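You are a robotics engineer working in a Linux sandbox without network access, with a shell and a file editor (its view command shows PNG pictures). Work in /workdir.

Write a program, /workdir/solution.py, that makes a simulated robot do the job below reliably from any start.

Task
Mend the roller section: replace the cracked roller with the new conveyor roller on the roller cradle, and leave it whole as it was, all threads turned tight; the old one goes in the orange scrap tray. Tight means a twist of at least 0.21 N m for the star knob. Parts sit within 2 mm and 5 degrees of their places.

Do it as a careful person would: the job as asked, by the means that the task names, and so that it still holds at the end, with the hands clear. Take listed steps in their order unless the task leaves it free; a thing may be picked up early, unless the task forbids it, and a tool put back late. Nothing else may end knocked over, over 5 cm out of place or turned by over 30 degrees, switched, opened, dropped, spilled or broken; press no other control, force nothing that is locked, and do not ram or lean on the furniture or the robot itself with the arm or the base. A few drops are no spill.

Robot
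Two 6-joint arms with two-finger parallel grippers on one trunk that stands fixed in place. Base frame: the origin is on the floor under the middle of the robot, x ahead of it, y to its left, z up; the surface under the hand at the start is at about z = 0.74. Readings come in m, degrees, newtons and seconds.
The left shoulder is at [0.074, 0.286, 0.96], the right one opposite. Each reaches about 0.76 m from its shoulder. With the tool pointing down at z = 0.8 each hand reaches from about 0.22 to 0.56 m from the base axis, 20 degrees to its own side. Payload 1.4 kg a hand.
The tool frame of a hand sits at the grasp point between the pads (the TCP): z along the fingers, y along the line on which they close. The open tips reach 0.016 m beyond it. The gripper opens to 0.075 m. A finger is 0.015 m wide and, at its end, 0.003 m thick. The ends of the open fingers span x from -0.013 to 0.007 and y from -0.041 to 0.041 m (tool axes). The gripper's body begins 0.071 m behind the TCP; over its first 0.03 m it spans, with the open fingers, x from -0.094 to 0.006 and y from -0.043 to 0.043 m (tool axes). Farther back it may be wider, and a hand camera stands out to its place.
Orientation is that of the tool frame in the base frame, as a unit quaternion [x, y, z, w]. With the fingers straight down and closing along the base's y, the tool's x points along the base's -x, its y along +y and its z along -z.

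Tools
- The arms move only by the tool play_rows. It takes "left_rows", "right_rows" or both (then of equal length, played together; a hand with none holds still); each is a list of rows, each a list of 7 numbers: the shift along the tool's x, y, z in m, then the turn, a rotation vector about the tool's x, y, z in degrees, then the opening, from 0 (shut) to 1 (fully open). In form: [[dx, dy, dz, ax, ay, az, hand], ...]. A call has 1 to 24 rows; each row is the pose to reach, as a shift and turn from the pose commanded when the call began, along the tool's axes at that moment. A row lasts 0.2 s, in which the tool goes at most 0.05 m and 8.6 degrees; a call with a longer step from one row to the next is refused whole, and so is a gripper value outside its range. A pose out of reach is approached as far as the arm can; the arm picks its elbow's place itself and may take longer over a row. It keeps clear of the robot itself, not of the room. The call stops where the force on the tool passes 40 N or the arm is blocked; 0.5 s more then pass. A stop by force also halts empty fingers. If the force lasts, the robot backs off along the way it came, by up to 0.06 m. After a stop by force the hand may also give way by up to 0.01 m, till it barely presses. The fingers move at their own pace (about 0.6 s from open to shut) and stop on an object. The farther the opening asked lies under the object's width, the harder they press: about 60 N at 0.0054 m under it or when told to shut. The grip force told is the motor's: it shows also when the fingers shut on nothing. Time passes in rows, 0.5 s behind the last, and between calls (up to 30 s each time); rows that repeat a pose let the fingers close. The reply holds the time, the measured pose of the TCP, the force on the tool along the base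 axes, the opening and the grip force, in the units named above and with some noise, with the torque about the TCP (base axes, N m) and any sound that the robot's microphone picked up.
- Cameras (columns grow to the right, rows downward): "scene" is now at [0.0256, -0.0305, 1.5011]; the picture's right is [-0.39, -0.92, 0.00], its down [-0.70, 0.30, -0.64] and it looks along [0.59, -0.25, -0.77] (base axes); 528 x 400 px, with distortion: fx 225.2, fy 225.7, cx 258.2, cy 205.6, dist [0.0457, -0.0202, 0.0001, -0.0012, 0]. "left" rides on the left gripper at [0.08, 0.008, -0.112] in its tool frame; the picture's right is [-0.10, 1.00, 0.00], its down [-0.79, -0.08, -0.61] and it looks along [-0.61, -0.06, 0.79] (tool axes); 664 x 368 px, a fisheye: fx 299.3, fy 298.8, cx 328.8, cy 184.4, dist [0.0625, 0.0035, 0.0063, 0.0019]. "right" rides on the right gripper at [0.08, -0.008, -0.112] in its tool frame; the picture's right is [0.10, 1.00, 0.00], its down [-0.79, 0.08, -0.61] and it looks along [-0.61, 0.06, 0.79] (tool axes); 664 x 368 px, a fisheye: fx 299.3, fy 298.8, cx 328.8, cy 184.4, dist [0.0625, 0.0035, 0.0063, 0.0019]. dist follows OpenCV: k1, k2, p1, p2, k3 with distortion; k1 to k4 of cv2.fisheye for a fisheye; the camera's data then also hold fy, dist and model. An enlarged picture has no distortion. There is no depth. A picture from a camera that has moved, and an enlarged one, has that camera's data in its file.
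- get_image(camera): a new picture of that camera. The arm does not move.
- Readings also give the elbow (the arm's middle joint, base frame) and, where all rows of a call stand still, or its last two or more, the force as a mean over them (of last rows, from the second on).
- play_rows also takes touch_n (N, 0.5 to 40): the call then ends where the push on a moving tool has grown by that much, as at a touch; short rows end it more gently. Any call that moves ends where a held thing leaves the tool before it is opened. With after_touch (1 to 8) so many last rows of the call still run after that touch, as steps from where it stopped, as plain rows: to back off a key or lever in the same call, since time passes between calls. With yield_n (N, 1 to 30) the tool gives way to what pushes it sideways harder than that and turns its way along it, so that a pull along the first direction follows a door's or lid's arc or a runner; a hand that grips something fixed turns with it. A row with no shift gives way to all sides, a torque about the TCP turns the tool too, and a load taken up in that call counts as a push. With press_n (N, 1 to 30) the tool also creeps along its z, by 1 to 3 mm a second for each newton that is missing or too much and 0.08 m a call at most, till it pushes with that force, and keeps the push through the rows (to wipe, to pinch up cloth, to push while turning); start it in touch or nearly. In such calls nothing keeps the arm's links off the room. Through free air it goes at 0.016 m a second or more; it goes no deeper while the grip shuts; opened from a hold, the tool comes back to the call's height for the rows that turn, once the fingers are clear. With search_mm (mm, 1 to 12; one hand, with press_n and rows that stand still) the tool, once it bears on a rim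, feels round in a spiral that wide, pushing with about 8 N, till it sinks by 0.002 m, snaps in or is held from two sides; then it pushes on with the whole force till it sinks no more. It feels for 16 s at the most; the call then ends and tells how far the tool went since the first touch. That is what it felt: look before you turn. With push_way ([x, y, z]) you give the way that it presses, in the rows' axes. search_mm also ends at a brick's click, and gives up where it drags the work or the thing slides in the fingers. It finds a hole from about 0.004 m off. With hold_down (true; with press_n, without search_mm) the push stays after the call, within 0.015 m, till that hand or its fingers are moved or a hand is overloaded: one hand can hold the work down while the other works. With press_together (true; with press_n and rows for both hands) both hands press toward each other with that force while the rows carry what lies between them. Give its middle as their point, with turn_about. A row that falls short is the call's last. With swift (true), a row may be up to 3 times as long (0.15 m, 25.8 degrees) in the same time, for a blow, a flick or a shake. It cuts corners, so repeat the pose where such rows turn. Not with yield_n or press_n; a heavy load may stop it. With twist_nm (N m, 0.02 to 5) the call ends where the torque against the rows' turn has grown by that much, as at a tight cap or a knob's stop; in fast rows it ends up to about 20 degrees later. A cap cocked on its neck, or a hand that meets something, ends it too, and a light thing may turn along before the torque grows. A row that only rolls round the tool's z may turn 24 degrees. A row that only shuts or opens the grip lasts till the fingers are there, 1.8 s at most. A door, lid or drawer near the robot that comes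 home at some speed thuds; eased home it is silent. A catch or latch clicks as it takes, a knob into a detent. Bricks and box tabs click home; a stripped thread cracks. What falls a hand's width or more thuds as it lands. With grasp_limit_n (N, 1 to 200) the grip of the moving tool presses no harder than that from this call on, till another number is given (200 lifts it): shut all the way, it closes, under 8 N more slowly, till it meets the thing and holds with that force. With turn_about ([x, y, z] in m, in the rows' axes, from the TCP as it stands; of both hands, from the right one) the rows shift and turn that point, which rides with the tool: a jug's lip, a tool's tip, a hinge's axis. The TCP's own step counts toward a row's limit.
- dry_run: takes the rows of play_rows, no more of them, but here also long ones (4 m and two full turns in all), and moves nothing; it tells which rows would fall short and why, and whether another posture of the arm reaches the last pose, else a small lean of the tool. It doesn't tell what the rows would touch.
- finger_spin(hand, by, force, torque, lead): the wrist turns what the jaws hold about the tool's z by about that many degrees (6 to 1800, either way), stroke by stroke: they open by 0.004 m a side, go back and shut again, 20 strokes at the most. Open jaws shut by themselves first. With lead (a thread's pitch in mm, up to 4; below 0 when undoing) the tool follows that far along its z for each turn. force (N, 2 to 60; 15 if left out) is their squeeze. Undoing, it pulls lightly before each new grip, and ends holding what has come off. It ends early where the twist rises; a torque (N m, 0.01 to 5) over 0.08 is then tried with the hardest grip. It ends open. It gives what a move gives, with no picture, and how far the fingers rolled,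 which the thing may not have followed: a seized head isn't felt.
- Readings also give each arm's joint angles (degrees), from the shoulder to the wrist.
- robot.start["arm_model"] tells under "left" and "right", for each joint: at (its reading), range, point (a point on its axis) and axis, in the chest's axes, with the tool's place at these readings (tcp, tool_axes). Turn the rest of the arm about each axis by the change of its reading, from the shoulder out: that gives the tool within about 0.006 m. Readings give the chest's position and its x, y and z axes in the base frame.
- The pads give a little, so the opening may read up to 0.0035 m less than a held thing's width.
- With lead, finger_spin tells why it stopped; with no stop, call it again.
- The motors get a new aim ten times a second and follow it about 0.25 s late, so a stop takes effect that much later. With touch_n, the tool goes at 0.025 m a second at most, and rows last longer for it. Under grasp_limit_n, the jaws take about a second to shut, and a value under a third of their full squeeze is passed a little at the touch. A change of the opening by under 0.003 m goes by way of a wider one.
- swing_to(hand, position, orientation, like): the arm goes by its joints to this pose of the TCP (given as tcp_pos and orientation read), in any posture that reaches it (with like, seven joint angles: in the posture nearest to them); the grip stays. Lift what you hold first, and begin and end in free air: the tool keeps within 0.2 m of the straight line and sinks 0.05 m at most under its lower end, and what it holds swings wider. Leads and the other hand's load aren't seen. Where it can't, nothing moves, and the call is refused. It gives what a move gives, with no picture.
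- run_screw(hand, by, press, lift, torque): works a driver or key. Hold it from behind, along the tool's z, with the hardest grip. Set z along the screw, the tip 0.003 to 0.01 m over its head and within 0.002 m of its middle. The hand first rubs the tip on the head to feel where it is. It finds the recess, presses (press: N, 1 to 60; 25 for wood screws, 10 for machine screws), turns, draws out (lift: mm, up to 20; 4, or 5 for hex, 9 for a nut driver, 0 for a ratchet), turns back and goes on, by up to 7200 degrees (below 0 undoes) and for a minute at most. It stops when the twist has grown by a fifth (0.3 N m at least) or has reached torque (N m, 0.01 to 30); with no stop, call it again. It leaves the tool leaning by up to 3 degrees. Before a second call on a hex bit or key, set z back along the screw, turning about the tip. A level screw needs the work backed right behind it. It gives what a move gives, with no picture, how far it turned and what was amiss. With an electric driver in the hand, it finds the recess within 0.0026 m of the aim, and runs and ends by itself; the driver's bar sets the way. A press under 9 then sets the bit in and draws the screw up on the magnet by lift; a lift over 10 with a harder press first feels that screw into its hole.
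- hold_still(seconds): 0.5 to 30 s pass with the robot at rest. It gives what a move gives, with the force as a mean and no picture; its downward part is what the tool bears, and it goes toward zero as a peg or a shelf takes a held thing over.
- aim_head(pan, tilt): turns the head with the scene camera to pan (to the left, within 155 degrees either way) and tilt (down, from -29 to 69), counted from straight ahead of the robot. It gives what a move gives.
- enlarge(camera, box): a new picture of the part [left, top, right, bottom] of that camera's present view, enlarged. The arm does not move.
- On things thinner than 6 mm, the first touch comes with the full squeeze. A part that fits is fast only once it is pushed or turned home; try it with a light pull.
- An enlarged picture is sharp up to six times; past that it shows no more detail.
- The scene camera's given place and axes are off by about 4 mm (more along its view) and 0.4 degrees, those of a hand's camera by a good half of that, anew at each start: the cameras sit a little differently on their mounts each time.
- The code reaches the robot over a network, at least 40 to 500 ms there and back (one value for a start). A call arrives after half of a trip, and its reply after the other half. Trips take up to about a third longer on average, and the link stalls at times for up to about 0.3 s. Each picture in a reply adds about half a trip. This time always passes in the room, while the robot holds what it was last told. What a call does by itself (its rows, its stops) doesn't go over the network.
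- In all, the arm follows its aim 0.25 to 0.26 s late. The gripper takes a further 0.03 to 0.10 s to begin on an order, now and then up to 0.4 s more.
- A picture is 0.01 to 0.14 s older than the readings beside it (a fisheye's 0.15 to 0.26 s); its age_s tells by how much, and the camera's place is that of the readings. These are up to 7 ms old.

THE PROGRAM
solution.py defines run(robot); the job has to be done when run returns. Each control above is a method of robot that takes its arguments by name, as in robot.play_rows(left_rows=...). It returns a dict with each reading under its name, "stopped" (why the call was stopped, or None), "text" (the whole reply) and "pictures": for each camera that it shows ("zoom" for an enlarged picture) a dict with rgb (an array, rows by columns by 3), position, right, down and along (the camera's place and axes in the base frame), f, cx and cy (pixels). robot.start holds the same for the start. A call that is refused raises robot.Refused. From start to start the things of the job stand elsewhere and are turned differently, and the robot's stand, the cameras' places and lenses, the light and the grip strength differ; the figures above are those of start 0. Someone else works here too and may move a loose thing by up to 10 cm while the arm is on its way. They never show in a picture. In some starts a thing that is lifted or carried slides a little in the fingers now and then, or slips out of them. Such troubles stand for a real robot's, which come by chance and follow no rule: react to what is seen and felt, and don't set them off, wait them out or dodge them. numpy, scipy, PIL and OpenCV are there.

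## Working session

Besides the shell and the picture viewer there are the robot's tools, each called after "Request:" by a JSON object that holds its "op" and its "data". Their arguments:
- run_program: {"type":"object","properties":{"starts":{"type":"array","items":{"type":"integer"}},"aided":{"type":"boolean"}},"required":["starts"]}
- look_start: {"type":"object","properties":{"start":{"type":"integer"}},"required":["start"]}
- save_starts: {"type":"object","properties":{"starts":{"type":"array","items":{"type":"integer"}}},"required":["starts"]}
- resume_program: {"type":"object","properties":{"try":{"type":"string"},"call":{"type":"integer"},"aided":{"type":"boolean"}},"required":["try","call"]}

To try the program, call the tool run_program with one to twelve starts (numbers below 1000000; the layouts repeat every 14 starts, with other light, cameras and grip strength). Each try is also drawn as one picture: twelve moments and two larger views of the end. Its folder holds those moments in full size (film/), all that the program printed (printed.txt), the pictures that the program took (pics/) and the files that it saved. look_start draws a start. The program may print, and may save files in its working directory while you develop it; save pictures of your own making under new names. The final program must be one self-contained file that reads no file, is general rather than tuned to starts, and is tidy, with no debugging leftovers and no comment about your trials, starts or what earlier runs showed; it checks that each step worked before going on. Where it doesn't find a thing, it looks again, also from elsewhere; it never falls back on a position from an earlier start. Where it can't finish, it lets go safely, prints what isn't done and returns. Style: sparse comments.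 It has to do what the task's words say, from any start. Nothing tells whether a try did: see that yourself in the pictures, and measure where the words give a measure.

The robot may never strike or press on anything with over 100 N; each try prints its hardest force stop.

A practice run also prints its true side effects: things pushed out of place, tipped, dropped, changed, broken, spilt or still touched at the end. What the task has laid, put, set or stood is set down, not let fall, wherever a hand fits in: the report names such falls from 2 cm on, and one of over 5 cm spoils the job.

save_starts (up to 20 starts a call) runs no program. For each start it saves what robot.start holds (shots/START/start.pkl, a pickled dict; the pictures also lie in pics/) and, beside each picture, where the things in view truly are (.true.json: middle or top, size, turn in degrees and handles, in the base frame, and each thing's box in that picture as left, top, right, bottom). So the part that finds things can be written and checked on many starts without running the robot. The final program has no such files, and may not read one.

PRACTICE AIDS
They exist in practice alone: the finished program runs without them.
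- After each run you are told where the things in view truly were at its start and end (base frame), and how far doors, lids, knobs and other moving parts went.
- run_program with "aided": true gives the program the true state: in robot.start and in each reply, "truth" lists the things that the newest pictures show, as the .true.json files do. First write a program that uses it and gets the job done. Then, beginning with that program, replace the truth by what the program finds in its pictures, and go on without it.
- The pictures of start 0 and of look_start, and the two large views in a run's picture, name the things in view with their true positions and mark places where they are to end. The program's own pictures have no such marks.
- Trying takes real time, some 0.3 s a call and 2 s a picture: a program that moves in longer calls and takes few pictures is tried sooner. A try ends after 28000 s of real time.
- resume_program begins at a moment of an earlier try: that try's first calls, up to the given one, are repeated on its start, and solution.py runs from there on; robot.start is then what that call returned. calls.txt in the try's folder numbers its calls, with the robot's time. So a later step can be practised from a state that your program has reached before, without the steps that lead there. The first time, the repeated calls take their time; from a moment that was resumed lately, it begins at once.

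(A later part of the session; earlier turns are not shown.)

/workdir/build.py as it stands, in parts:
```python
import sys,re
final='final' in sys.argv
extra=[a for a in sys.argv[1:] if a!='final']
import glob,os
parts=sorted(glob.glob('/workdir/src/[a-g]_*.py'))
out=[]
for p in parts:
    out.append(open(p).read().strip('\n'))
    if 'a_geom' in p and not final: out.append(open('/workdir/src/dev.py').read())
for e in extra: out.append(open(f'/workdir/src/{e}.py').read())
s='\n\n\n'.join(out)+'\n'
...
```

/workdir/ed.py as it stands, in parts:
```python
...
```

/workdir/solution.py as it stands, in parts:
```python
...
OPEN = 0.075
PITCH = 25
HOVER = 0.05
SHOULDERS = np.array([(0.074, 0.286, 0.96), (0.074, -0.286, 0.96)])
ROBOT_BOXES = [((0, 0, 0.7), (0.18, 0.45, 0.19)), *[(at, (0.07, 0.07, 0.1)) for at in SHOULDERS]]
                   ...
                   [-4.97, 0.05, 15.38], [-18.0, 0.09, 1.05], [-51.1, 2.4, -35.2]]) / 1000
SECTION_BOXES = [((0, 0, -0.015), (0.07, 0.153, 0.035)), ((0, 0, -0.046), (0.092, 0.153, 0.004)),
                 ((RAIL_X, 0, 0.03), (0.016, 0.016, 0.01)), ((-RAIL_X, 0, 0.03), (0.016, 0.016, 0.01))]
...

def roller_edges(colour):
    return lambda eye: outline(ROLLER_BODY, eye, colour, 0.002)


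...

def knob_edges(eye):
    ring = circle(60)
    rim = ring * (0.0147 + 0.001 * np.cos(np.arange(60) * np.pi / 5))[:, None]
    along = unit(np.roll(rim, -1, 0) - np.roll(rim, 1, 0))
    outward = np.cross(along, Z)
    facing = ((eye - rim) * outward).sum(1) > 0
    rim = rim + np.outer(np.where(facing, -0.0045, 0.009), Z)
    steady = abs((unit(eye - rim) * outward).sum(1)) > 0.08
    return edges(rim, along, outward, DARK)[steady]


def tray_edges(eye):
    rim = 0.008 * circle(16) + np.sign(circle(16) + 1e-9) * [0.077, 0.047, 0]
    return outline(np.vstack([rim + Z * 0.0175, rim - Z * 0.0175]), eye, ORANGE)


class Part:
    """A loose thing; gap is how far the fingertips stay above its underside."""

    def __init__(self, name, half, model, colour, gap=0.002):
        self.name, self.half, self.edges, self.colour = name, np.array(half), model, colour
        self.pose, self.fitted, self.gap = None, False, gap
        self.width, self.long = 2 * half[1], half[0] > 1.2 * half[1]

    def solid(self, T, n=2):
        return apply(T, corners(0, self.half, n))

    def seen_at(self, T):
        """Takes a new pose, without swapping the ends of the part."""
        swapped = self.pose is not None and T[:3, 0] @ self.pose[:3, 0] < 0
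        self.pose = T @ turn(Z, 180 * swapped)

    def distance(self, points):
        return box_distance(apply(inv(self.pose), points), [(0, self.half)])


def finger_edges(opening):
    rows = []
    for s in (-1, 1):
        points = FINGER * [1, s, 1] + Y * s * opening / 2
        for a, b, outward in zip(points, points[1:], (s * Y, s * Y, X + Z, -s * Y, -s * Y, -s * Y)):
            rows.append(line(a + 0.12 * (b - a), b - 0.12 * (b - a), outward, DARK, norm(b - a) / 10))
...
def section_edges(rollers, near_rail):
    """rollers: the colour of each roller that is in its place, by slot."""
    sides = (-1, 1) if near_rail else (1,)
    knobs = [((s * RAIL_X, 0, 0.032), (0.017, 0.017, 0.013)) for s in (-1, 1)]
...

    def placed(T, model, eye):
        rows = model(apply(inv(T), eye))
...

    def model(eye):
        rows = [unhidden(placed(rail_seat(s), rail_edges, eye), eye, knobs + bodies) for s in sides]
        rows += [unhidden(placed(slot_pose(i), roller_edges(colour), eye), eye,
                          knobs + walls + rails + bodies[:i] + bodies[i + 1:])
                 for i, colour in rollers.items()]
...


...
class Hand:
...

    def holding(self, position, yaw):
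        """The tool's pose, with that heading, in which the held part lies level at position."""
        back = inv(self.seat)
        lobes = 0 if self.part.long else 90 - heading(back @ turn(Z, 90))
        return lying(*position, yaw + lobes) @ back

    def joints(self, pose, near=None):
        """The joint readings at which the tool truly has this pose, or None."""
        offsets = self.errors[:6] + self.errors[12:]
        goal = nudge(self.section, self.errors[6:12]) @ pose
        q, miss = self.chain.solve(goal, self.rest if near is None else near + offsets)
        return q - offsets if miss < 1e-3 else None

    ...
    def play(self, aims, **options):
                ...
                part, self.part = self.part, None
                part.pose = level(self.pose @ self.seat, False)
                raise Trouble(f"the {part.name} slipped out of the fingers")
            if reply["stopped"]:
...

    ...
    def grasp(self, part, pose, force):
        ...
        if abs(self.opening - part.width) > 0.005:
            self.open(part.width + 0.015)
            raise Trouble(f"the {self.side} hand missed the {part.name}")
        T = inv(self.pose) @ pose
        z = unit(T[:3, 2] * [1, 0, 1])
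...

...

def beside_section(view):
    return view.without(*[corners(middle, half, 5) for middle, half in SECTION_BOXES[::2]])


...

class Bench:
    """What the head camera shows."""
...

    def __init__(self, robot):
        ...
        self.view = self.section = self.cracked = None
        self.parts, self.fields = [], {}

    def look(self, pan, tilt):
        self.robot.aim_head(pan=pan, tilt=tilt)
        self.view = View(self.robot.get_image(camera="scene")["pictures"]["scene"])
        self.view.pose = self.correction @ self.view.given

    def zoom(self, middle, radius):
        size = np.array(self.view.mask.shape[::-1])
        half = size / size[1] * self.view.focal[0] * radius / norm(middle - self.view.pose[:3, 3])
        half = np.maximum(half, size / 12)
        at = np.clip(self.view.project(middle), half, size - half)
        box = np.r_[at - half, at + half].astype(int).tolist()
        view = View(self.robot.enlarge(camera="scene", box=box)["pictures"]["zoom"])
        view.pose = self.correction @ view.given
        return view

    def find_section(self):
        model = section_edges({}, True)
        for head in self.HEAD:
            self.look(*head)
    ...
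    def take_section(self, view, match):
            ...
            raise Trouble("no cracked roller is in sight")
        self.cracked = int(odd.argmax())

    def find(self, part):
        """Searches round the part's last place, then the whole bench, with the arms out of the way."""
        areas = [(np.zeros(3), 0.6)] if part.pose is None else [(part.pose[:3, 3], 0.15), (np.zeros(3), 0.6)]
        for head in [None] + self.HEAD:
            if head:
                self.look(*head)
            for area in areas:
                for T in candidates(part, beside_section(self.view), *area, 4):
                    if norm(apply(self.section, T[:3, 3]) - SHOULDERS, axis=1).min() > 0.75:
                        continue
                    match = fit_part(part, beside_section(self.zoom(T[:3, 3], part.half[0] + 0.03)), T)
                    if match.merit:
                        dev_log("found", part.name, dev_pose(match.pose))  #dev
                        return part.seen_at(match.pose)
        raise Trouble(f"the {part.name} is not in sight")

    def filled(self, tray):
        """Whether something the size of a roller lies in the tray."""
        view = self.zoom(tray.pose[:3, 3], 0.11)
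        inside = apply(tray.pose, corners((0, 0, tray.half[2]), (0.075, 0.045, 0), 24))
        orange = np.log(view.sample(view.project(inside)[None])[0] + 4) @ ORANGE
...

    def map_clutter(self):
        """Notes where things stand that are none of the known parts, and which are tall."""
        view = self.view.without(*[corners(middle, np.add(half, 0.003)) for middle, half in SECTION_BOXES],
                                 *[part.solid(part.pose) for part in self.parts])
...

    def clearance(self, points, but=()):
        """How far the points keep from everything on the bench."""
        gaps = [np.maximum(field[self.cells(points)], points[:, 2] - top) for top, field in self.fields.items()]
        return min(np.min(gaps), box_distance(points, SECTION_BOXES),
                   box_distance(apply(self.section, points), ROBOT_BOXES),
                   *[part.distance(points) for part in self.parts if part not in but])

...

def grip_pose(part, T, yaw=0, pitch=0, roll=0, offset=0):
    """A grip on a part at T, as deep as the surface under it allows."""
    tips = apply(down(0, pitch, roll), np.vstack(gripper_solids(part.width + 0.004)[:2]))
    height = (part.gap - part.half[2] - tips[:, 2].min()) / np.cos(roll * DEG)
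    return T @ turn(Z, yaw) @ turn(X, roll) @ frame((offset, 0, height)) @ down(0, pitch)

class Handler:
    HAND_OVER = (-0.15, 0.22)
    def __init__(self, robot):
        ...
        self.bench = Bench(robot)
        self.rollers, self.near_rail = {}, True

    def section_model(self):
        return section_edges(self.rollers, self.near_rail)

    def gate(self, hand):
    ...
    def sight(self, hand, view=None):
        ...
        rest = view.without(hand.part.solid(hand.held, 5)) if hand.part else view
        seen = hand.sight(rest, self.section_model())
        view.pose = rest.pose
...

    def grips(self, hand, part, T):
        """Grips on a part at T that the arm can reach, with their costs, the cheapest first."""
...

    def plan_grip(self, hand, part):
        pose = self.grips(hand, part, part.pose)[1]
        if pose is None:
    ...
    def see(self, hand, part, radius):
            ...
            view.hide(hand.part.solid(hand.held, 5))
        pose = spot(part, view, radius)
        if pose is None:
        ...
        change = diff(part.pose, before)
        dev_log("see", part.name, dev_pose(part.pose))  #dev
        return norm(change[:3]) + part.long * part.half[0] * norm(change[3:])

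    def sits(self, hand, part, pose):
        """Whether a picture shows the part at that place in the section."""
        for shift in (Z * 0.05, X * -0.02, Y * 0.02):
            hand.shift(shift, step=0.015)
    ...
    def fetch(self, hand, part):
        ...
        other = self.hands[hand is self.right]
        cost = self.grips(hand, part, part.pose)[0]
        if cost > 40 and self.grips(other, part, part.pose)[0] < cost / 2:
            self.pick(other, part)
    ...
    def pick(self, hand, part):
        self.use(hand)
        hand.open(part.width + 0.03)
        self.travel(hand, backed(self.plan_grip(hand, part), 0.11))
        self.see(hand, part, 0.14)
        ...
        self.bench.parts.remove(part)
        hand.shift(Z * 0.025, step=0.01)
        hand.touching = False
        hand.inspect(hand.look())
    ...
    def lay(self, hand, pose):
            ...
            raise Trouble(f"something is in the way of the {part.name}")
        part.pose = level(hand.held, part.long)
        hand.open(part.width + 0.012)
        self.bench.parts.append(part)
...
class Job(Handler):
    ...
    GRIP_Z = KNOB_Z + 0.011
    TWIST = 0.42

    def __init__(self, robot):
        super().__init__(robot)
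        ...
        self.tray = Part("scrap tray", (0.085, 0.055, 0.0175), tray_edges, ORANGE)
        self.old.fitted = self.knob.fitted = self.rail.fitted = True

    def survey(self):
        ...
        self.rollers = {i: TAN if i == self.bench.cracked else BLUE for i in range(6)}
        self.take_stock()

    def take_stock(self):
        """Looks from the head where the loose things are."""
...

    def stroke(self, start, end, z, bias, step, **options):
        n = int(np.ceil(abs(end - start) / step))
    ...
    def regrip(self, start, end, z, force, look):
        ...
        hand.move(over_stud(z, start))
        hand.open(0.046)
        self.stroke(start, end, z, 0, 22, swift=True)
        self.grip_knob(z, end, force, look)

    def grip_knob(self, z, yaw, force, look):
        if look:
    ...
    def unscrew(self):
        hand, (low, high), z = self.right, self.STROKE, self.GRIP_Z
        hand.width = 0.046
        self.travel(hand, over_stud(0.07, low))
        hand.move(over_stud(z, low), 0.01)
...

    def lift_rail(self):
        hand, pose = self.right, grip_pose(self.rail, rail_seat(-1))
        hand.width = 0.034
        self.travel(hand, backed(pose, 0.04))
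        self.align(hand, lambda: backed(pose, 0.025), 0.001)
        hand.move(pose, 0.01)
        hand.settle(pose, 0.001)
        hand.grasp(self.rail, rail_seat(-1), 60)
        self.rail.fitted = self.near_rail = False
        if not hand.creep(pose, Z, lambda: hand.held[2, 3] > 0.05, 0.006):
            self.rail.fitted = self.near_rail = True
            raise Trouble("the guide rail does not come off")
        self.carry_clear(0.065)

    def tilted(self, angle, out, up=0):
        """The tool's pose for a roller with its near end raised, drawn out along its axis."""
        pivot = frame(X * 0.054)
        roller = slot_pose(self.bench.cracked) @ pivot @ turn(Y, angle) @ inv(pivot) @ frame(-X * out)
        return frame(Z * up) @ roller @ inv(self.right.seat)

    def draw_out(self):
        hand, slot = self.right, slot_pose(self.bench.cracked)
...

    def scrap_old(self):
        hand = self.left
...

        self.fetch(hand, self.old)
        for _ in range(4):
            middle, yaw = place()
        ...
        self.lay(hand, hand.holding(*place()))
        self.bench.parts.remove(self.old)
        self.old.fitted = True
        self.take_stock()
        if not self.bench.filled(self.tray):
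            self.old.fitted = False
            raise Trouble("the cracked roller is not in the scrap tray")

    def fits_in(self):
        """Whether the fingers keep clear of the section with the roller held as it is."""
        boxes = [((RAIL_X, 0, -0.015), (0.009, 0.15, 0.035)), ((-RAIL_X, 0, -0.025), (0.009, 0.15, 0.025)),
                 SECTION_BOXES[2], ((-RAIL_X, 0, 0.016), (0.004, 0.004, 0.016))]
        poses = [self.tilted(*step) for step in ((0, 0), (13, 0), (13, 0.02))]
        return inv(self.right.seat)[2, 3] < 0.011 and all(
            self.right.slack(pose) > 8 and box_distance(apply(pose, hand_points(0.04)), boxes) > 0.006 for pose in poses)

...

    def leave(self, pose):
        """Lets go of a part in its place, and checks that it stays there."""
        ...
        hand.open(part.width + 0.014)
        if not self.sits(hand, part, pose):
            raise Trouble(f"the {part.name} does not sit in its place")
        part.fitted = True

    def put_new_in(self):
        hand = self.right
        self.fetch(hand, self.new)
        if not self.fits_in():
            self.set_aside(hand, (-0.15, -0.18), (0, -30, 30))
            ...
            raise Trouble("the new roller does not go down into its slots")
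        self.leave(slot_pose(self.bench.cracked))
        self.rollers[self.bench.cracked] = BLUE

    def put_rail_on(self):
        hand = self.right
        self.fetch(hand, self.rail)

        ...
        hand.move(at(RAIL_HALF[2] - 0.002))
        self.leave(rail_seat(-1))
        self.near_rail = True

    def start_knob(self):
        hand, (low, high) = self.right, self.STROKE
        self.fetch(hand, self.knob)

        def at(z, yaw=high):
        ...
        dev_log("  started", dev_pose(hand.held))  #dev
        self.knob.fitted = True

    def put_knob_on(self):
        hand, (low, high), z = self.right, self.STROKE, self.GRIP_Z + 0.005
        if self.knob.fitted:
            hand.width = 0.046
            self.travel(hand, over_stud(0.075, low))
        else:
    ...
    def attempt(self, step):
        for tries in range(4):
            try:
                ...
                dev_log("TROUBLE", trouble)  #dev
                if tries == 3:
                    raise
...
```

View /workdir/pics/a.png

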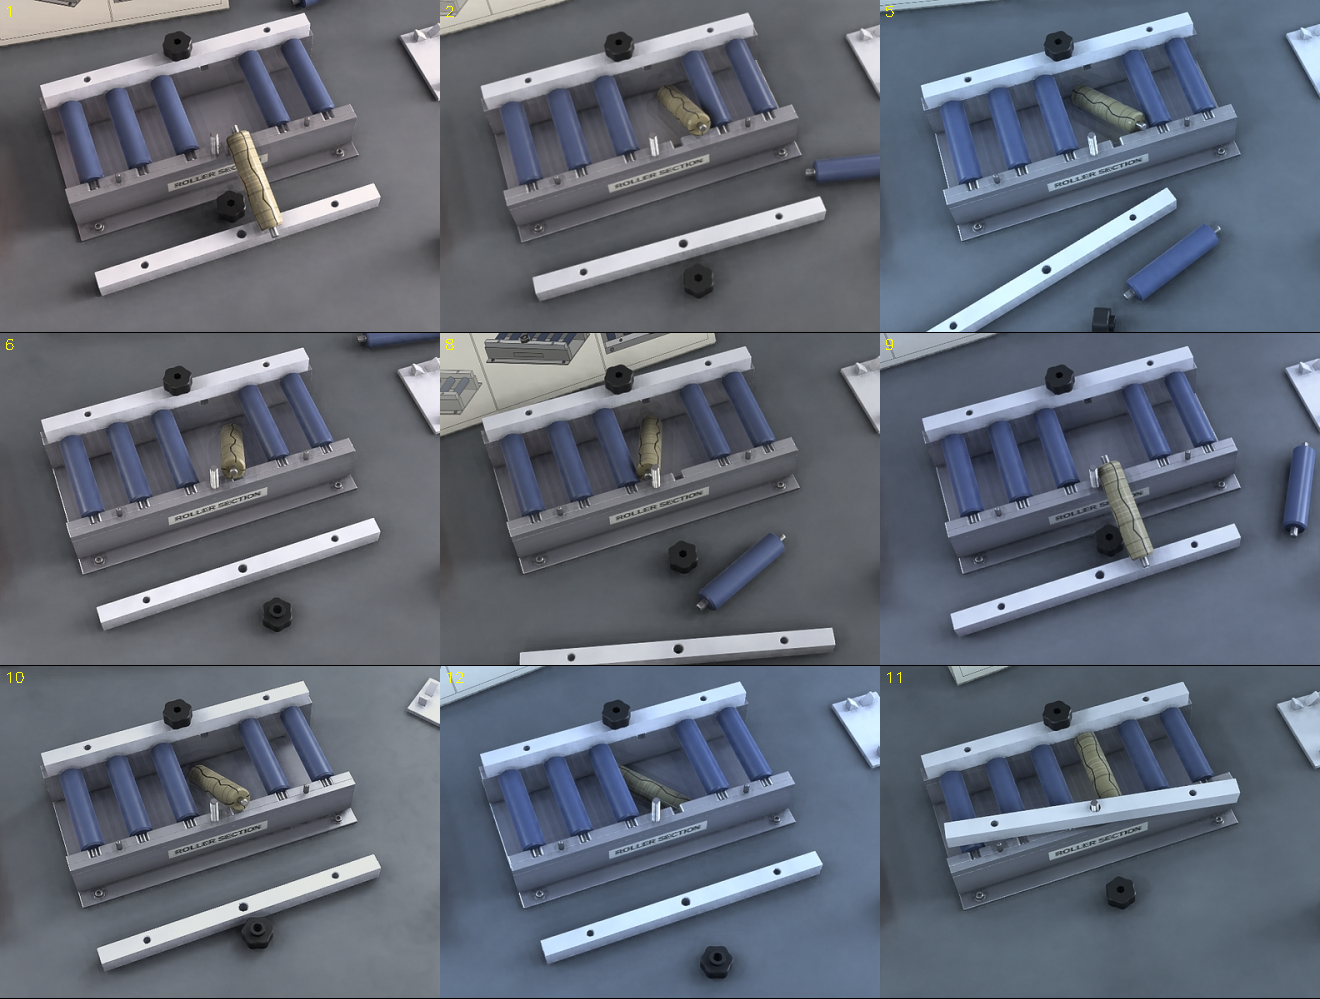

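```bash
cd /workdir; cp -r src src_023; python3 - <<'E'
from ed import *
# ---- parts
between('c_parts','SECTION_BOXES = ','def roller_edges','''
# Boxes as (middle, half size); of each pair, the near one comes first
WALLS = [((s * RAIL_X, 0, -0.025), (0.009, 0.152, 0.0245)) for s in (-1, 1)]
RAILS = [((s * RAIL_X, 0, 0.01), (0.009, 0.15, 0.0105)) for s in (-1, 1)]
KNOBS = [((s * RAIL_X, 0, 0.032), (0.017, 0.017, 0.013)) for s in (-1, 1)]
BODIES = [((0, y, AXLE_Z), (0.0505, 0.011, 0.012)) for y in SLOTS]
STUD = ((-RAIL_X, 0, 0.016), (0.005, 0.005, 0.017))
FLANGE = ((0, 0, -0.046), (0.092, 0.153, 0.004))
WHOLE = [((0, 0, -0.015), (0.07, 0.153, 0.035)), *KNOBS]


def box_distance(points, boxes):
    return min((abs(points - middle) - half).max(1).min() for middle, half in boxes)


''')
between('c_parts','def knob_edges(eye):','def tray_edges','''def knob_edges(eye):
    rim = circle(60) * (0.0147 + 0.001 * np.cos(np.arange(60) * np.pi / 5))[:, None]
    if abs(unit(eye)[2]) < 0.5:
        hub = 0.009 * circle(24) - Z * 0.01
        return outline(np.vstack([rim + Z * 0.009, rim - Z * 0.0045, hub]), eye, DARK, 0.0015)
    along = unit(np.roll(rim, -1, 0) - np.roll(rim, 1, 0))
    outward = np.cross(along, Z)
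    lower = ((eye - rim) * outward).sum(1) * eye[2] > 0
    rim = rim + np.outer(np.where(lower, -0.0045, 0.009), Z)
    steady = abs((unit(eye - rim) * outward).sum(1)) > 0.08
    return np.vstack([edges(rim, along, outward, DARK)[steady], hole(Z * 0.01 * np.sign(eye[2]), 0.0036)])


''')
between('c_parts','class Part:','    def solid','''class Part:
    """A loose thing; gap is how far the fingertips stay above its underside.

    fitted: it is in its place. fallen: it may lie anywhere, in any attitude.
    """

    def __init__(self, name, half, model, colour, gap=0.002):
        self.name, self.half, self.edges, self.colour, self.gap = name, np.array(half), model, colour, gap
        self.width, self.long = 2 * half[1], half[0] > 1.2 * half[1]
        self.pose = self.home = None
        self.fitted = self.fallen = False

''')
sub('c_parts','''        self.pose = T @ turn(Z, 180 * swapped)
''','''        self.pose = T @ turn(Z, 180 * swapped)
        self.fallen &= T[2, 2] < 0.99 or T[2, 3] > TABLE + self.half[2] + 0.012

    def at_home(self):
        """Whether it is on the stud, or a roller in its slots."""
        if self.home is None:
            return False
        off = inv(self.home) @ self.pose
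        in_line = abs(off[0, 0]) > 0.985 or self.home[0, 3] == -RAIL_X
        return norm(off[:2, 3]) < 0.011 and abs(off[2, 3] - 0.006) < 0.018 and off[2, 2] > 0.97 and in_line
''')
between('c_parts','    sides = (-1, 1) if near_rail','    def placed','''    sides, rails, knobs = ((-1, 1), RAILS, KNOBS) if near_rail else ((1,), RAILS[1:], [STUD, KNOBS[1]])

''')
sub('c_parts','eye, knobs + bodies)','eye, knobs + BODIES)','knobs + walls + rails + bodies[:i] + bodies[i + 1:]','knobs + WALLS + rails + BODIES[:i] + BODIES[i + 1:]')
# ---- arm
between('d_arm','    def holding(self','    def joints(','''    def holding(self, position, yaw):
        """The tool's pose in which the held part lies level at position, with that heading.

        For a knob, the heading is the tool's, which leans as far as the bench allows.
        """
        if self.part.long:
            return lying(*position, yaw) @ inv(self.seat)
        lean = np.arctan2(-self.seat[0, 2], -self.seat[2, 2]) / DEG
        tool = down(yaw, np.clip(lean, *LEANS))
        return frame(position - apply(tool, self.seat[:3, 3])) @ tool

''')
sub('a_geom','PITCH = 25\n','PITCH = 25\nLEANS = (-35, 43)\n')
sub('d_arm','''                part.pose = level(self.pose @ self.seat, False)
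''','''                part.pose, part.fallen = level(self.pose @ self.seat, False), True
''','''            self.open(part.width + 0.015)
            raise Trouble(''','''            self.open(part.width + 0.015)
            part.fallen = True
            raise Trouble(''')
# ---- bench
between('e_bench','def beside_section','class Bench:','''def candidates(part, view, middle, radius, count):
    """Level poses round middle at which the view shows a patch like the part."""
    reach = radius + part.half[0] + 0.04
    plan = Plan(view, middle[2], middle[:2] - reach, middle[:2] + reach, 0.002 if radius < 0.2 else 0.004)
    colour = np.clip(plan.logs @ part.colour, 0, 0.6)
    near = norm(plan.points - middle, axis=-1) < radius
    half = np.minimum(part.half[:2], [0.05 if part.half[0] < 0.07 else 1, 1])
    yaws = np.arange(0, 180, 1 + 0.4 // part.half[0]) if part.long else [0]
    found = plan.peaks(lambda yaw: plan.bar(colour, half, yaw, 0.8 * part.half[2]) * near,
                       yaws, count, part.half[0] + 0.02)
    return [T for score, T in found if score > max(0.08, 0.5 * found[0][0])]


def attitudes(part, T, eye):
    """Groups of poses in which a part may lie that the eye sees at T."""
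    turns = [turn(Z, a) for a in ((-4, 0, 4) if part.long else (0, 15, 30, 45))]
    if not part.fallen:
        return [[frame(Z * z) @ T @ spin for spin in turns for z in (-0.006, 0, 0.006)]]
    ray = unit(T[:3, 3] - eye)
    places = [eye + ray * (z - eye[2]) / ray[2] for z in TABLE + part.half[2] + np.arange(0, 0.085, 0.012)]
    if part.long:
        groups = [[level(frame(R=np.c_[T[:3, 0] + ray * k, Y, Z])) for k in ks]
                  for ks in ((0,), (0.2, 0.4, 0.6), (-0.2, -0.4, -0.6))]
    else:
        groups = [[np.eye(4)], [turn(X, 180)], [turn(Z, a) @ turn(Y, 90) for a in range(0, 360, 20)]]
        turns = turns[::2]
    return [[frame(place) @ R @ spin for place in places for R in group for spin in turns] for group in groups]


def fit_part(part, view, T):
    """The match of a part that lies at about T."""
    matches = []
    for poses in attitudes(part, T, view.pose[:3, 3]):
        M, shift = best_shift(view, [inv(view.pose) @ P for P in poses], part.edges, 24, 2)
        give = spread([8, 8, 5], [10, 10, 10] if part.fallen else [1.5, 1.5, 8])
        match = Match([(view, part.edges)], frame(R=rot([-shift[1], shift[0], 0])) @ M, give, 5)
        whole = match.count / len(part.edges(inv(match.M)[:3, 3]))
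        match.merit = (match.share + 0.5 * whole) * (match.share > 0.55 and whole > 0.25)
        match.pose = view.pose @ match.M
        if part.long or match.pose[2, 2] > 0.9:
            match.pose = level(match.pose, part.long)
        dev_fit("find " + part.name, view, match, part.edges)  #dev
        matches.append(match)
    return max(matches, key=lambda match: match.merit)


''')
sub('e_bench','''        self.parts, self.fields = [], {}
''','''        self.parts, self.fields = [], {}
        self.rollers, self.near_rail = {}, True

    def fittings(self):
        return [RAILS[1], KNOBS[1], *[BODIES[i] for i in self.rollers]]

    def masked(self, view, part):
        """The view without what could be taken for the part."""
        boxes = self.fittings() if part.fallen else WHOLE
        return view.without(*[corners(middle, half, 5) for middle, half in boxes])

    def spot(self, part, view, radius):
        """Where a hand's view shows the part, near where it was, or None."""
        view = self.masked(view, part)
        matches = [fit_part(part, view, part.pose)]
        if matches[0].merit < 1:
            matches += [fit_part(part, view, T) for T in candidates(part, view, part.pose[:3, 3], radius, 3)]
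        best = max(matches, key=lambda match: match.merit)
        return best.pose if best.merit else None
''','''        self.cracked = int(odd.argmax())
''','''        self.cracked = int(odd.argmax())
        self.rollers = {i: TAN if i == self.cracked else BLUE for i in range(6)}
''','for middle, half in SECTION_BOXES],','for middle, half in WHOLE + [FLANGE]],',
'''    def clearance(self, points, but=()):
        """How far the points keep from everything on the bench."""
''','''    def clearance(self, points, but=None):
        """How far the points keep from everything on the bench but that part."""
        close = but and but.fallen and not self.near_rail
        boxes = [*WALLS, STUD, *self.fittings()] if close else WHOLE
''','box_distance(points, SECTION_BOXES)','box_distance(points, boxes + [FLANGE])','if part not in but]','if part is not but]')
between('e_bench','    def find(self, part):','    def filled','''    def find(self, part):
        """Searches round the part's last place, then the whole bench; tells whether it is in sight."""
        areas = [((0, 0), 0.6)] if part.pose is None else [(part.pose[:2, 3], 0.18), ((0, 0), 0.6)]
        for head in [None] + self.HEAD:
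            if head:
                self.look(*head)
            for middle, radius in areas:
                matches = []
                for T in candidates(part, self.masked(self.view, part), np.r_[middle, TABLE + part.half[2]], radius, 5):
                    if norm(apply(self.section, T[:3, 3]) - SHOULDERS, axis=1).min() < 0.75:
                        matches.append(fit_part(part, self.masked(self.zoom(T[:3, 3], part.half[0] + 0.03), part), T))
                        if matches[-1].merit > 1.05:
                            break
                if any(match.merit for match in matches):
                    part.seen_at(max(matches, key=lambda match: match.merit).pose)
                    dev_log("found", part.name, dev_pose(part.pose), "up %.2f" % part.pose[2, 2], part.fallen)  #dev
                    return True
        return False

''')
# ---- handling
sub('f_handling','''        self.rollers, self.near_rail = {}, True

    def section_model(self):
        return section_edges(self.rollers, self.near_rail)
''','','self.section_model()','section_edges(self.bench.rollers, self.bench.near_rail)','pose = spot(part, view, radius)','pose = self.bench.spot(part, view, radius)',
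'''        hand.shift(Z * 0.025, step=0.01)
''','''        uphill = part.pose[:3, 0] * np.clip(0.1 * part.pose[2, 0], -0.03, 0.03)
        hand.shift(Z * 0.025 + uphill * (part.fallen and part.long), step=0.01)
''','''        part.pose = level(hand.held, part.long)
''','''        part.pose, part.fallen = level(hand.held, part.long), hand.held[2, 2] < 0.9 or not part.long and part.fallen
''','''        dev_log("see", part.name, dev_pose(part.pose))  #dev''','''        dev_log("see", part.name, dev_pose(part.pose), "up %.2f" % part.pose[2, 2])  #dev''')
between('f_handling','    def grips(self','    def plan_grip','''    def grips(self, hand, part):
        """The cost and pose of the best grip on a part that the arm can reach."""
        T = part.pose if part.long else frame(part.pose[:3, 3])
        points = hand_points(part.width + 0.012)
        best = (np.inf, None)
        for cost, *angles in sorted(grip_options(part)):
            if cost >= best[0]:
                break
            pose = grip_pose(part, T, *angles)
            stages = pose, backed(pose, 0.025), backed(pose, HOVER), frame(Z * 0.025) @ pose
            swept = np.vstack([apply(P, points) for P in stages])
            gap = min(self.bench.clearance(swept, part), swept[:, 2].min() - TABLE + 0.016)
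            cost += (max(0, 0.015 - gap) / 0.006) ** 2 + 30 * max(0, 0.001 - gap) / 0.003
            if cost < best[0] and (slack := hand.slack(pose)) > 4:
                slack = min(slack, hand.slack(stages[3]))
                cost += (max(0, 20 - slack) / 8) ** 2
                if slack > 4 and cost < best[0]:
                    best = (cost, pose)
                    dev_best = (np.array(angles) * [1, 1, 1, 1000, 1000][:len(angles)], "gap", gap * 1000, "slack", slack)  #dev
        dev_log("grip plan", hand.side, part.name, best[0], *(dev_best if best[1] is not None else ()))  #dev
        return best

''')
sub('f_handling','self.grips(hand, part, part.pose)[1]','self.grips(hand, part)[1]','cost = self.grips(hand, part, part.pose)[0]','cost = self.grips(hand, part)[0]','self.grips(other, part, part.pose)[0]','self.grips(other, part)[0]',
'roll=0, offset=0):\n    """A grip on a part at T, as deep as the surface under it allows."""','roll=0, offset=0, short=0):\n    """A grip on a part at T, by short less deep than the surface under it allows."""',
'height = (part.gap - part.half[2]','height = (part.gap + short - part.half[2]',
'class Handler:','''def grip_options(part):
    """Grips, each as its cost and the arguments of grip_pose."""
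    if part.half[0] > 0.1:
        return [(abs(pitch) / 5 + yaw / 30, yaw, pitch) for yaw in (0, 180) for pitch in (0, 15, -15, 30)]
    if part.long:
        offsets = (-0.005, -0.022, 0.012) + (0.028, -0.036) * part.fallen
        return [(abs(pitch - PITCH) / 10 + (roll / 8) ** 2 + abs(offset + 0.005) * 50 + short * 500,
                 yaw, pitch, roll, offset, short)
                for yaw in (0, 180) for pitch in (PITCH, 15, 35, 0, -20, 45) for offset in offsets
                for roll in (0, -8, 8, -15, 15, -22, 22, -30, 30) for short in (0, 0.005)[:1 + part.fallen]]
    top = part.pose[:3, 2]
    if top[2] > 0.7:
        return [(abs(yaw) / 60, yaw) for yaw in range(-90, 91, 30)]
    # A knob that is not upright is gripped leaning, to be laid down leaning the other way.
    toward = np.arctan2(top[1], top[0]) / DEG
    yaws = range(-180, 180, 30) if top[2] < -0.7 else [toward]
    return [(0, yaw + flip, lean, 0, -lean * 0.00013) for yaw in yaws for flip, lean in zip((0, 180), LEANS)]


class Handler:''')
# ---- job
between('g_job','        self.old.fitted = self.knob.fitted','    def stroke(','''        self.scrapped = False

    def survey(self):
        for hand in self.hands:
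            self.park(hand)
        self.bench.find_section()
        self.left.section = self.right.section = self.bench.section
        self.old.home = self.new.home = slot_pose(self.bench.cracked)
        self.rail.home, self.knob.home = rail_seat(-1), frame((-RAIL_X, 0, KNOB_Z))
        for part in (self.old, self.rail, self.knob):
            part.pose, part.fitted = part.home, True
        self.take_stock()

    def take_stock(self):
        """Looks from the head where the loose things are."""
        for hand in self.hands:
            self.park(hand)
        self.bench.look(*Bench.HEAD[0])
        parts = self.tray, self.new, self.old, self.rail, self.knob
        for part in parts:
            if part is self.old and not part.fitted and (self.scrapped or self.bench.filled(self.tray)):
                self.scrapped = True
            elif part.fitted and not part.fallen:
                continue
            elif self.bench.find(part):
                part.fitted = part.at_home()
            elif not part.fitted:
                raise Trouble(f"the {part.name} is not in sight")
            part.fallen &= not part.fitted
        self.bench.parts = [part for part in parts if not part.fitted and not (part is self.old and self.scrapped)]
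        self.bench.map_clutter()

''')
between('g_job','    def lift_rail(self):','    def tilted','''    def lift_rail(self):
        hand, rail = self.right, self.rail
        T = frame((-RAIL_X, 0, max(rail.pose[2, 3], RAIL_HALF[2])), rail.pose[:3, :3])
        pose = grip_pose(rail, T)
        hand.width = 0.034
        self.travel(hand, backed(pose, 0.04))
        self.align(hand, lambda: backed(pose, 0.025), 0.001)
        hand.move(pose, 0.01)
        hand.settle(pose, 0.001)
        hand.grasp(rail, T, 60)
        rail.fitted = self.bench.near_rail = False
        if not hand.creep(hand.holding(T[:3, 3], heading(T)), Z, lambda: hand.held[2, 3] > 0.05, 0.006):
            hand.move(pose, 0.005)
            hand.open(0.034)
            rail.fallen = True
            raise Trouble("the guide rail does not come off")
        self.carry_clear(0.065)

''')
between('g_job','    def draw_out(self):','    def scrap_old','''    def draw_out(self, roller):
        hand = self.right
        pose = grip_pose(roller, roller.home, 0, PITCH, 0, -0.005)
        hand.width = 0.04
        self.travel(hand, frame(Z * 0.06) @ pose)
        self.align(hand, lambda: frame(Z * 0.028) @ pose, 0.001)
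        hand.move(pose, 0.01)
        hand.settle(pose, 0.001)
        hand.grasp(roller, roller.home, 30)
        roller.fitted = False
        self.bench.rollers.pop(self.bench.cracked, None)
        way = [(3, 0), (6, 0.001), (9, 0.002), (12, 0.003), (12, 0.008), (12, 0.014), (12, 0.02),
               (12, 0.02, 0.01), (12, 0.02, 0.02), (12, 0.02, 0.03)]
        hand.follow([self.tilted(*step) for step in way for _ in range(2)])
        self.carry_clear(0.15)

    def take(self, part):
        """Gets a part into the right hand, from the section or from wherever it lies."""
        if not part.fitted:
            return self.fetch(self.right, part)
        self.use(self.right)
        if part is self.knob:
            self.unscrew()
        elif part is self.rail:
            self.lift_rail()
        else:
            self.draw_out(part)

    def take_knob_off(self):
        self.take(self.knob)
        self.set_aside(self.right, *self.KNOB_PLACE)

    def take_rail_off(self):
        self.take(self.rail)
        self.set_aside(self.right, (-0.13, 0), (90, 75, 105))

    def take_old_out(self):
        self.take(self.old)
        self.set_aside(self.right, self.HAND_OVER, (0, 30, 60, 90), self.left)

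''')
sub('g_job','''    TWIST = 0.42
''','''    TWIST = 0.42
    KNOB_PLACE = (-0.2, -0.03), (0, 45, -45, 90, -90)
''','''        self.fetch(hand, self.old)
''','''        if self.scrapped:
            return
        self.fetch(hand, self.old)
''','''        self.bench.parts.remove(self.old)
        self.old.fitted = True
        self.take_stock()
        if not self.bench.filled(self.tray):
            self.old.fitted = False
''','''        self.take_stock()
        if not self.scrapped:
''','''    def leave(self, pose):''','    def leave(self):','''        if not self.sits(hand, part, pose):
''','''        part.pose = part.home
        part.fitted = self.sits(hand, part)
        part.fallen = not part.fitted
        if part.fallen:
''','''        part.fitted = True

    def put_new_in''','''
    def put_new_in''','''        self.fetch(hand, self.new)
''','''        self.take(self.new)
''','self.leave(slot_pose(self.bench.cracked))','self.leave()','        self.rollers[self.bench.cracked] = BLUE','        self.bench.rollers[self.bench.cracked] = BLUE',
'self.fetch(hand, self.rail)','self.take(self.rail)','''        self.leave(rail_seat(-1))
        self.near_rail = True''','''        self.leave()
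        self.bench.near_rail = True''','''        self.fetch(hand, self.knob)
''','''        for _ in range(6):
            self.take(self.knob)
            if hand.seat[2, 2] < -0.97:
                break
            self.set_aside(hand, *self.KNOB_PLACE)
        else:
            raise Trouble("the star knob does not lie upright")
''','''        self.knob.fitted = True

    def put_knob_on''','''        self.knob.pose, self.knob.fitted, self.knob.fallen = self.knob.home, True, False

    def put_knob_on''','''                hand.open(0.046)
                if not self.sits(hand, self.knob, frame((-RAIL_X, 0, KNOB_Z))):
                    break
                return
''','''                return self.leave()
''','''        if self.knob.fitted:
            hand.width''','''        if self.knob.fitted:
            self.use(hand)
            hand.width''','''        hand.width = 0.046
        self.travel(hand, at(20, 0.035))''','''        self.use(hand)
        hand.width = 0.046
        self.travel(hand, at(20, 0.035))''','''        boxes = [((RAIL_X, 0, -0.015), (0.009, 0.15, 0.035)), ((-RAIL_X, 0, -0.025), (0.009, 0.15, 0.025)),
                 SECTION_BOXES[2], ((-RAIL_X, 0, 0.016), (0.004, 0.004, 0.016))]
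''','''        boxes = [*WALLS, RAILS[1], KNOBS[1], STUD]
''','> 0.006 for pose in poses)','> 0.005 for pose in poses)','for tries in range(4):','for tries in range(6):','if tries == 3:','if tries == 5:')
sub('f_handling','''    def sits(self, hand, part, pose):
        """Whether a picture shows the part at that place in the section."""
''','''    def sits(self, hand, part):
        """Whether a picture shows the part in its place in the section."""
        pose = part.home
''')
E
grep -n "SECTION_BOXES\|self.rollers\|self.near_rail" src/[fg]*.py; python3 build.py; python3 - <<'E'
from solution import *
h=type('H',(),dict(part=type('P',(),dict(long=False)),holding=Hand.holding))()
for pick,R in((0,np.eye(4)),(10,np.eye(4)),(-35,turn(Y,90)),(43,turn(Y,-90)),(-35,turn(X,180)),(43,turn(X,180))):
    h.seat=inv(frame(Z*.01)@down(0,pick))@R; T=h.holding(np.zeros(3),0); print(pick,(T@h.seat)[:3,2],(T@h.seat)[:3,3],T[:3,2])
k=Part("star knob", (0.016, 0.0155, 0.01), knob_edges, DARK)
for l in LEANS: print(l,inv(grip_pose(k,np.eye(4),0,l,0,-l*.00013))[:3,3]*1000)
E
```

```text
1684 lines
0 [0.0 0.0 1.0] [0.0 0.0 0.0] [ 0.0  0.0 -1.0]
10 [-0.0  0.0  1.0] [0.0 0.0 0.0] [ 0.2  0.0 -1.0]
-35 [0.2 0.0 1.0] [0.0 0.0 0.0] [ 0.7  0.0 -0.7]
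43 [-0.2  0.0  1.0] [0.0 0.0 0.0] [-0.6  0.0 -0.8]
-35 [ 1.0 -0.0 -0.2] [0.0 0.0 0.0] [ 0.7  0.0 -0.7]
43 [-1.0 -0.0 -0.2] [0.0 0.0 0.0] [-0.6  0.0 -0.8]
-35 [-0.9  0.0  9.2]
43 [1.5 0.0 9.8]
```

```bash
cd /workdir; ls; ls src; wc -l src/*.py; cat build.py; cat src/dev.py; cat src/x8.py
```

```text
K.npy
build.py
comp.pkl
ed.py
finds.pkl
fits.pkl
held.pkl
kin.py
last.sh
lg.sh
mont.py
pics
res1.pkl
runs
shots
show.py
solution.py
src
src_017
src_023
st.sh
start0
t1.py
t10.py
t11.py
t12.py
t13.py
t14.py
t15.py
t16.py
t17.py
t18.py
t19.py
t2.py
t20.py
t21.py
t22.py
t23.py
t24.py
t25.py
t26.py
t3.py
t4.py
t5.py
t6.py
t7.py
t8.py
t9.py
tools.py
truth.py
v0.py
vis.py
a_geom.py
arm0.py
b_vision.py
c_parts.py
d_arm.py
dev.py
e_bench.py
f_handling.py
g_job.py
x0.py
x1.py
x2.py
x3.py
x4.py
x5.py
x6.py
x7.py
x8.py
  100 src/a_geom.py
  129 src/arm0.py
  249 src/b_vision.py
  133 src/c_parts.py
  300 src/d_arm.py
   55 src/dev.py
  190 src/e_bench.py
  271 src/f_handling.py
  377 src/g_job.py
   23 src/x0.py
   15 src/x1.py
   56 src/x2.py
   24 src/x3.py
   35 src/x4.py
   22 src/x5.py
    6 src/x6.py
    5 src/x7.py
   18 src/x8.py
 2008 total
import sys,re
final='final' in sys.argv
extra=[a for a in sys.argv[1:] if a!='final']
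import glob,os
parts=sorted(glob.glob('/workdir/src/[a-g]_*.py'))
out=[]
for p in parts:
    out.append(open(p).read().strip('\n'))
    if 'a_geom' in p and not final: out.append(open('/workdir/src/dev.py').read())
for e in extra: out.append(open(f'/workdir/src/{e}.py').read())
s='\n\n\n'.join(out)+'\n'
if final: s=''.join(l for l in s.splitlines(True) if not l.rstrip().endswith('#dev'))
open('/workdir/solution.py','w').write(s)
compile(s,'solution.py','exec'); print(len(s.splitlines()),'lines')
import pickle as _pickle
MM_DEG = np.repeat([1000, 1 / DEG], 3)
np.set_printoptions(precision=1, suppress=True, linewidth=200, floatmode="fixed")
_DEV = {"n": 0, "t": 0, "txt": None, "pk": None, "fit": 0, "truth": None}
def dev_log(*a):
    if _DEV["txt"] is None: print(*a); return
    print("[%d %.0f]" % (_DEV["n"], _DEV["t"]), *[("%.2f" % x if isinstance(x, float) else x) for x in a], file=_DEV["txt"], flush=True)
def dev_note(k, v):
    if _DEV["pk"]: _pickle.dump(("note", k, v), _DEV["pk"]); _DEV["pk"].flush()
def dev_pose(T):
    return "%s y%.1f p%.1f r%.1f" % (T[:3, 3] * 1000, heading(T), np.arcsin(np.clip(T[2, 0], -1, 1)) / DEG, np.arcsin(np.clip(T[2, 1], -1, 1)) / DEG)
def dev_play(h, r, base, options):
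    n = h.side
    dev_log(n[0], dev_pose(h.pose @ np.diag([-1., 1, -1, 1])), "lag", diff(h.read, base) * MM_DEG, "F", h.force, "Mz %.2f" % h.moment[2],
            "w %.1f/%.0f" % (h.opening * 1000, r[n + "_grip_force"]), " ".join("%s=%s" % kv for kv in options.items()), (r["stopped"] or "")[:110],
            *[l for l in r["text"].split("\n") if "sound" in l or "heard" in l])
def dev_fit(what, view, match, model):
    _DEV["fit"] += 1
    dev_log("fit#%d" % _DEV["fit"], what, "%.2f/%d" % (match.share, match.count))
    if _DEV["pk"]:
        p, u, nn, c = visible(view, match.M, model)
        ok = np.zeros(len(u), bool)
        if len(u):
            d, w = nearest_edges(view, u, nn, c, 1.5); ok = (abs(d) < .8) & (w > .3)
        dev_note("fit", (_DEV["fit"], what, view.number, u.astype(np.float32), ok, match.M, view.pose, np.packbits(view.mask)))
class Logged:
    def __init__(s, robot):
        s.r = robot; s.start = robot.start; s.Refused = robot.Refused
        _DEV["pk"] = open("log.pkl", "wb"); _DEV["txt"] = open("log.txt", "w")
        _pickle.dump(("start", {}, dict(robot.start)), _DEV["pk"])
    def __getattr__(s, k):
        fn = getattr(s.r, k)
        def call(**kw):
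            out = fn(**kw); _DEV["n"] += 1; _DEV["t"] = out.get("t", _DEV["t"]); _DEV["truth"] = out.get("truth", _DEV["truth"])
            for p in out["pictures"].values(): p["number"] = _DEV["n"]
            _pickle.dump((k, kw, dict(out)), _DEV["pk"]); _DEV["pk"].flush()
            return out
        return call

_DROP = {}
def dev_drop(h, aims):
    """Practice only: lets the held part fall after _DROP[name][0] m of way."""
    plan = _DROP.get(h.part.name) if h.part else None
    if not plan or h.part.fitted and h.part.name != "star knob":
        h.gone = 0; return
    if h.part.fitted: h.gone = 0.008; return
    last = h.command
    for k, T in enumerate(aims):
        h.gone = getattr(h, "gone", 0) + norm(T[:3, 3] - last[:3, 3]); last = T
        if h.gone > plan[0]:
            part = h.part; d = plan.pop(0); h.part = None; h.gone = 0
            if d < 1:
                h.play(aims[:k + 1]); dev_log("DROP", part.name, dev_pose(h.held))
                h.width = OPEN * 0.8; h.play([h.command]); h.width = 0; h.part = part; h.play([h.command])
            h.part = part; return
def run(robot):
    robot = Logged(robot)
    rng = np.random.default_rng(int(robot.start["pictures"]["scene"]["rgb"].sum()))
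    for n, a in (("star knob", 0.014), ("guide rail", 0.026), ("cracked roller", 0.045)):
        _DROP[n] = [a + (rng.uniform(0, 0.012) if rng.random() < 0.55 else rng.uniform(0.012, 0.1))]
    job = Job(robot); job.survey()
    for step, name in ((job.take_knob_off, "star knob"), (job.take_rail_off, "guide rail"), (job.take_old_out, "cracked roller")):
        try: step()
        except Trouble as e: dev_log("TROUBLE", e)
        robot.hold_still(seconds=3); job.right.open(0.05); job.right.shift(Z * 0.05); job.park(job.right); job.bench.look(*Bench.HEAD[0]); job.bench.zoom(np.array([-.08, 0, 0]), 0.17)
        ts = [t for t in _DEV["truth"] if t["name"] == name]
        t = min(ts, key=lambda t: t["centre"][0]); c = np.array(t["centre"]) - job.bench.section[:3, 3]
        dev_log("LANDED", name, c * 1000, "yaw", t["yaw"], "tilt", t["tilt"])
        if abs(c[0] + .06) < 0.02 and c[2] > 0 and name != "cracked roller":
            if name == "guide rail": job.rail.fitted = job.near_rail = True
            else: job.knob.fitted = True
            try: step()
            except Trouble as e: dev_log("TROUBLE", e); return
```

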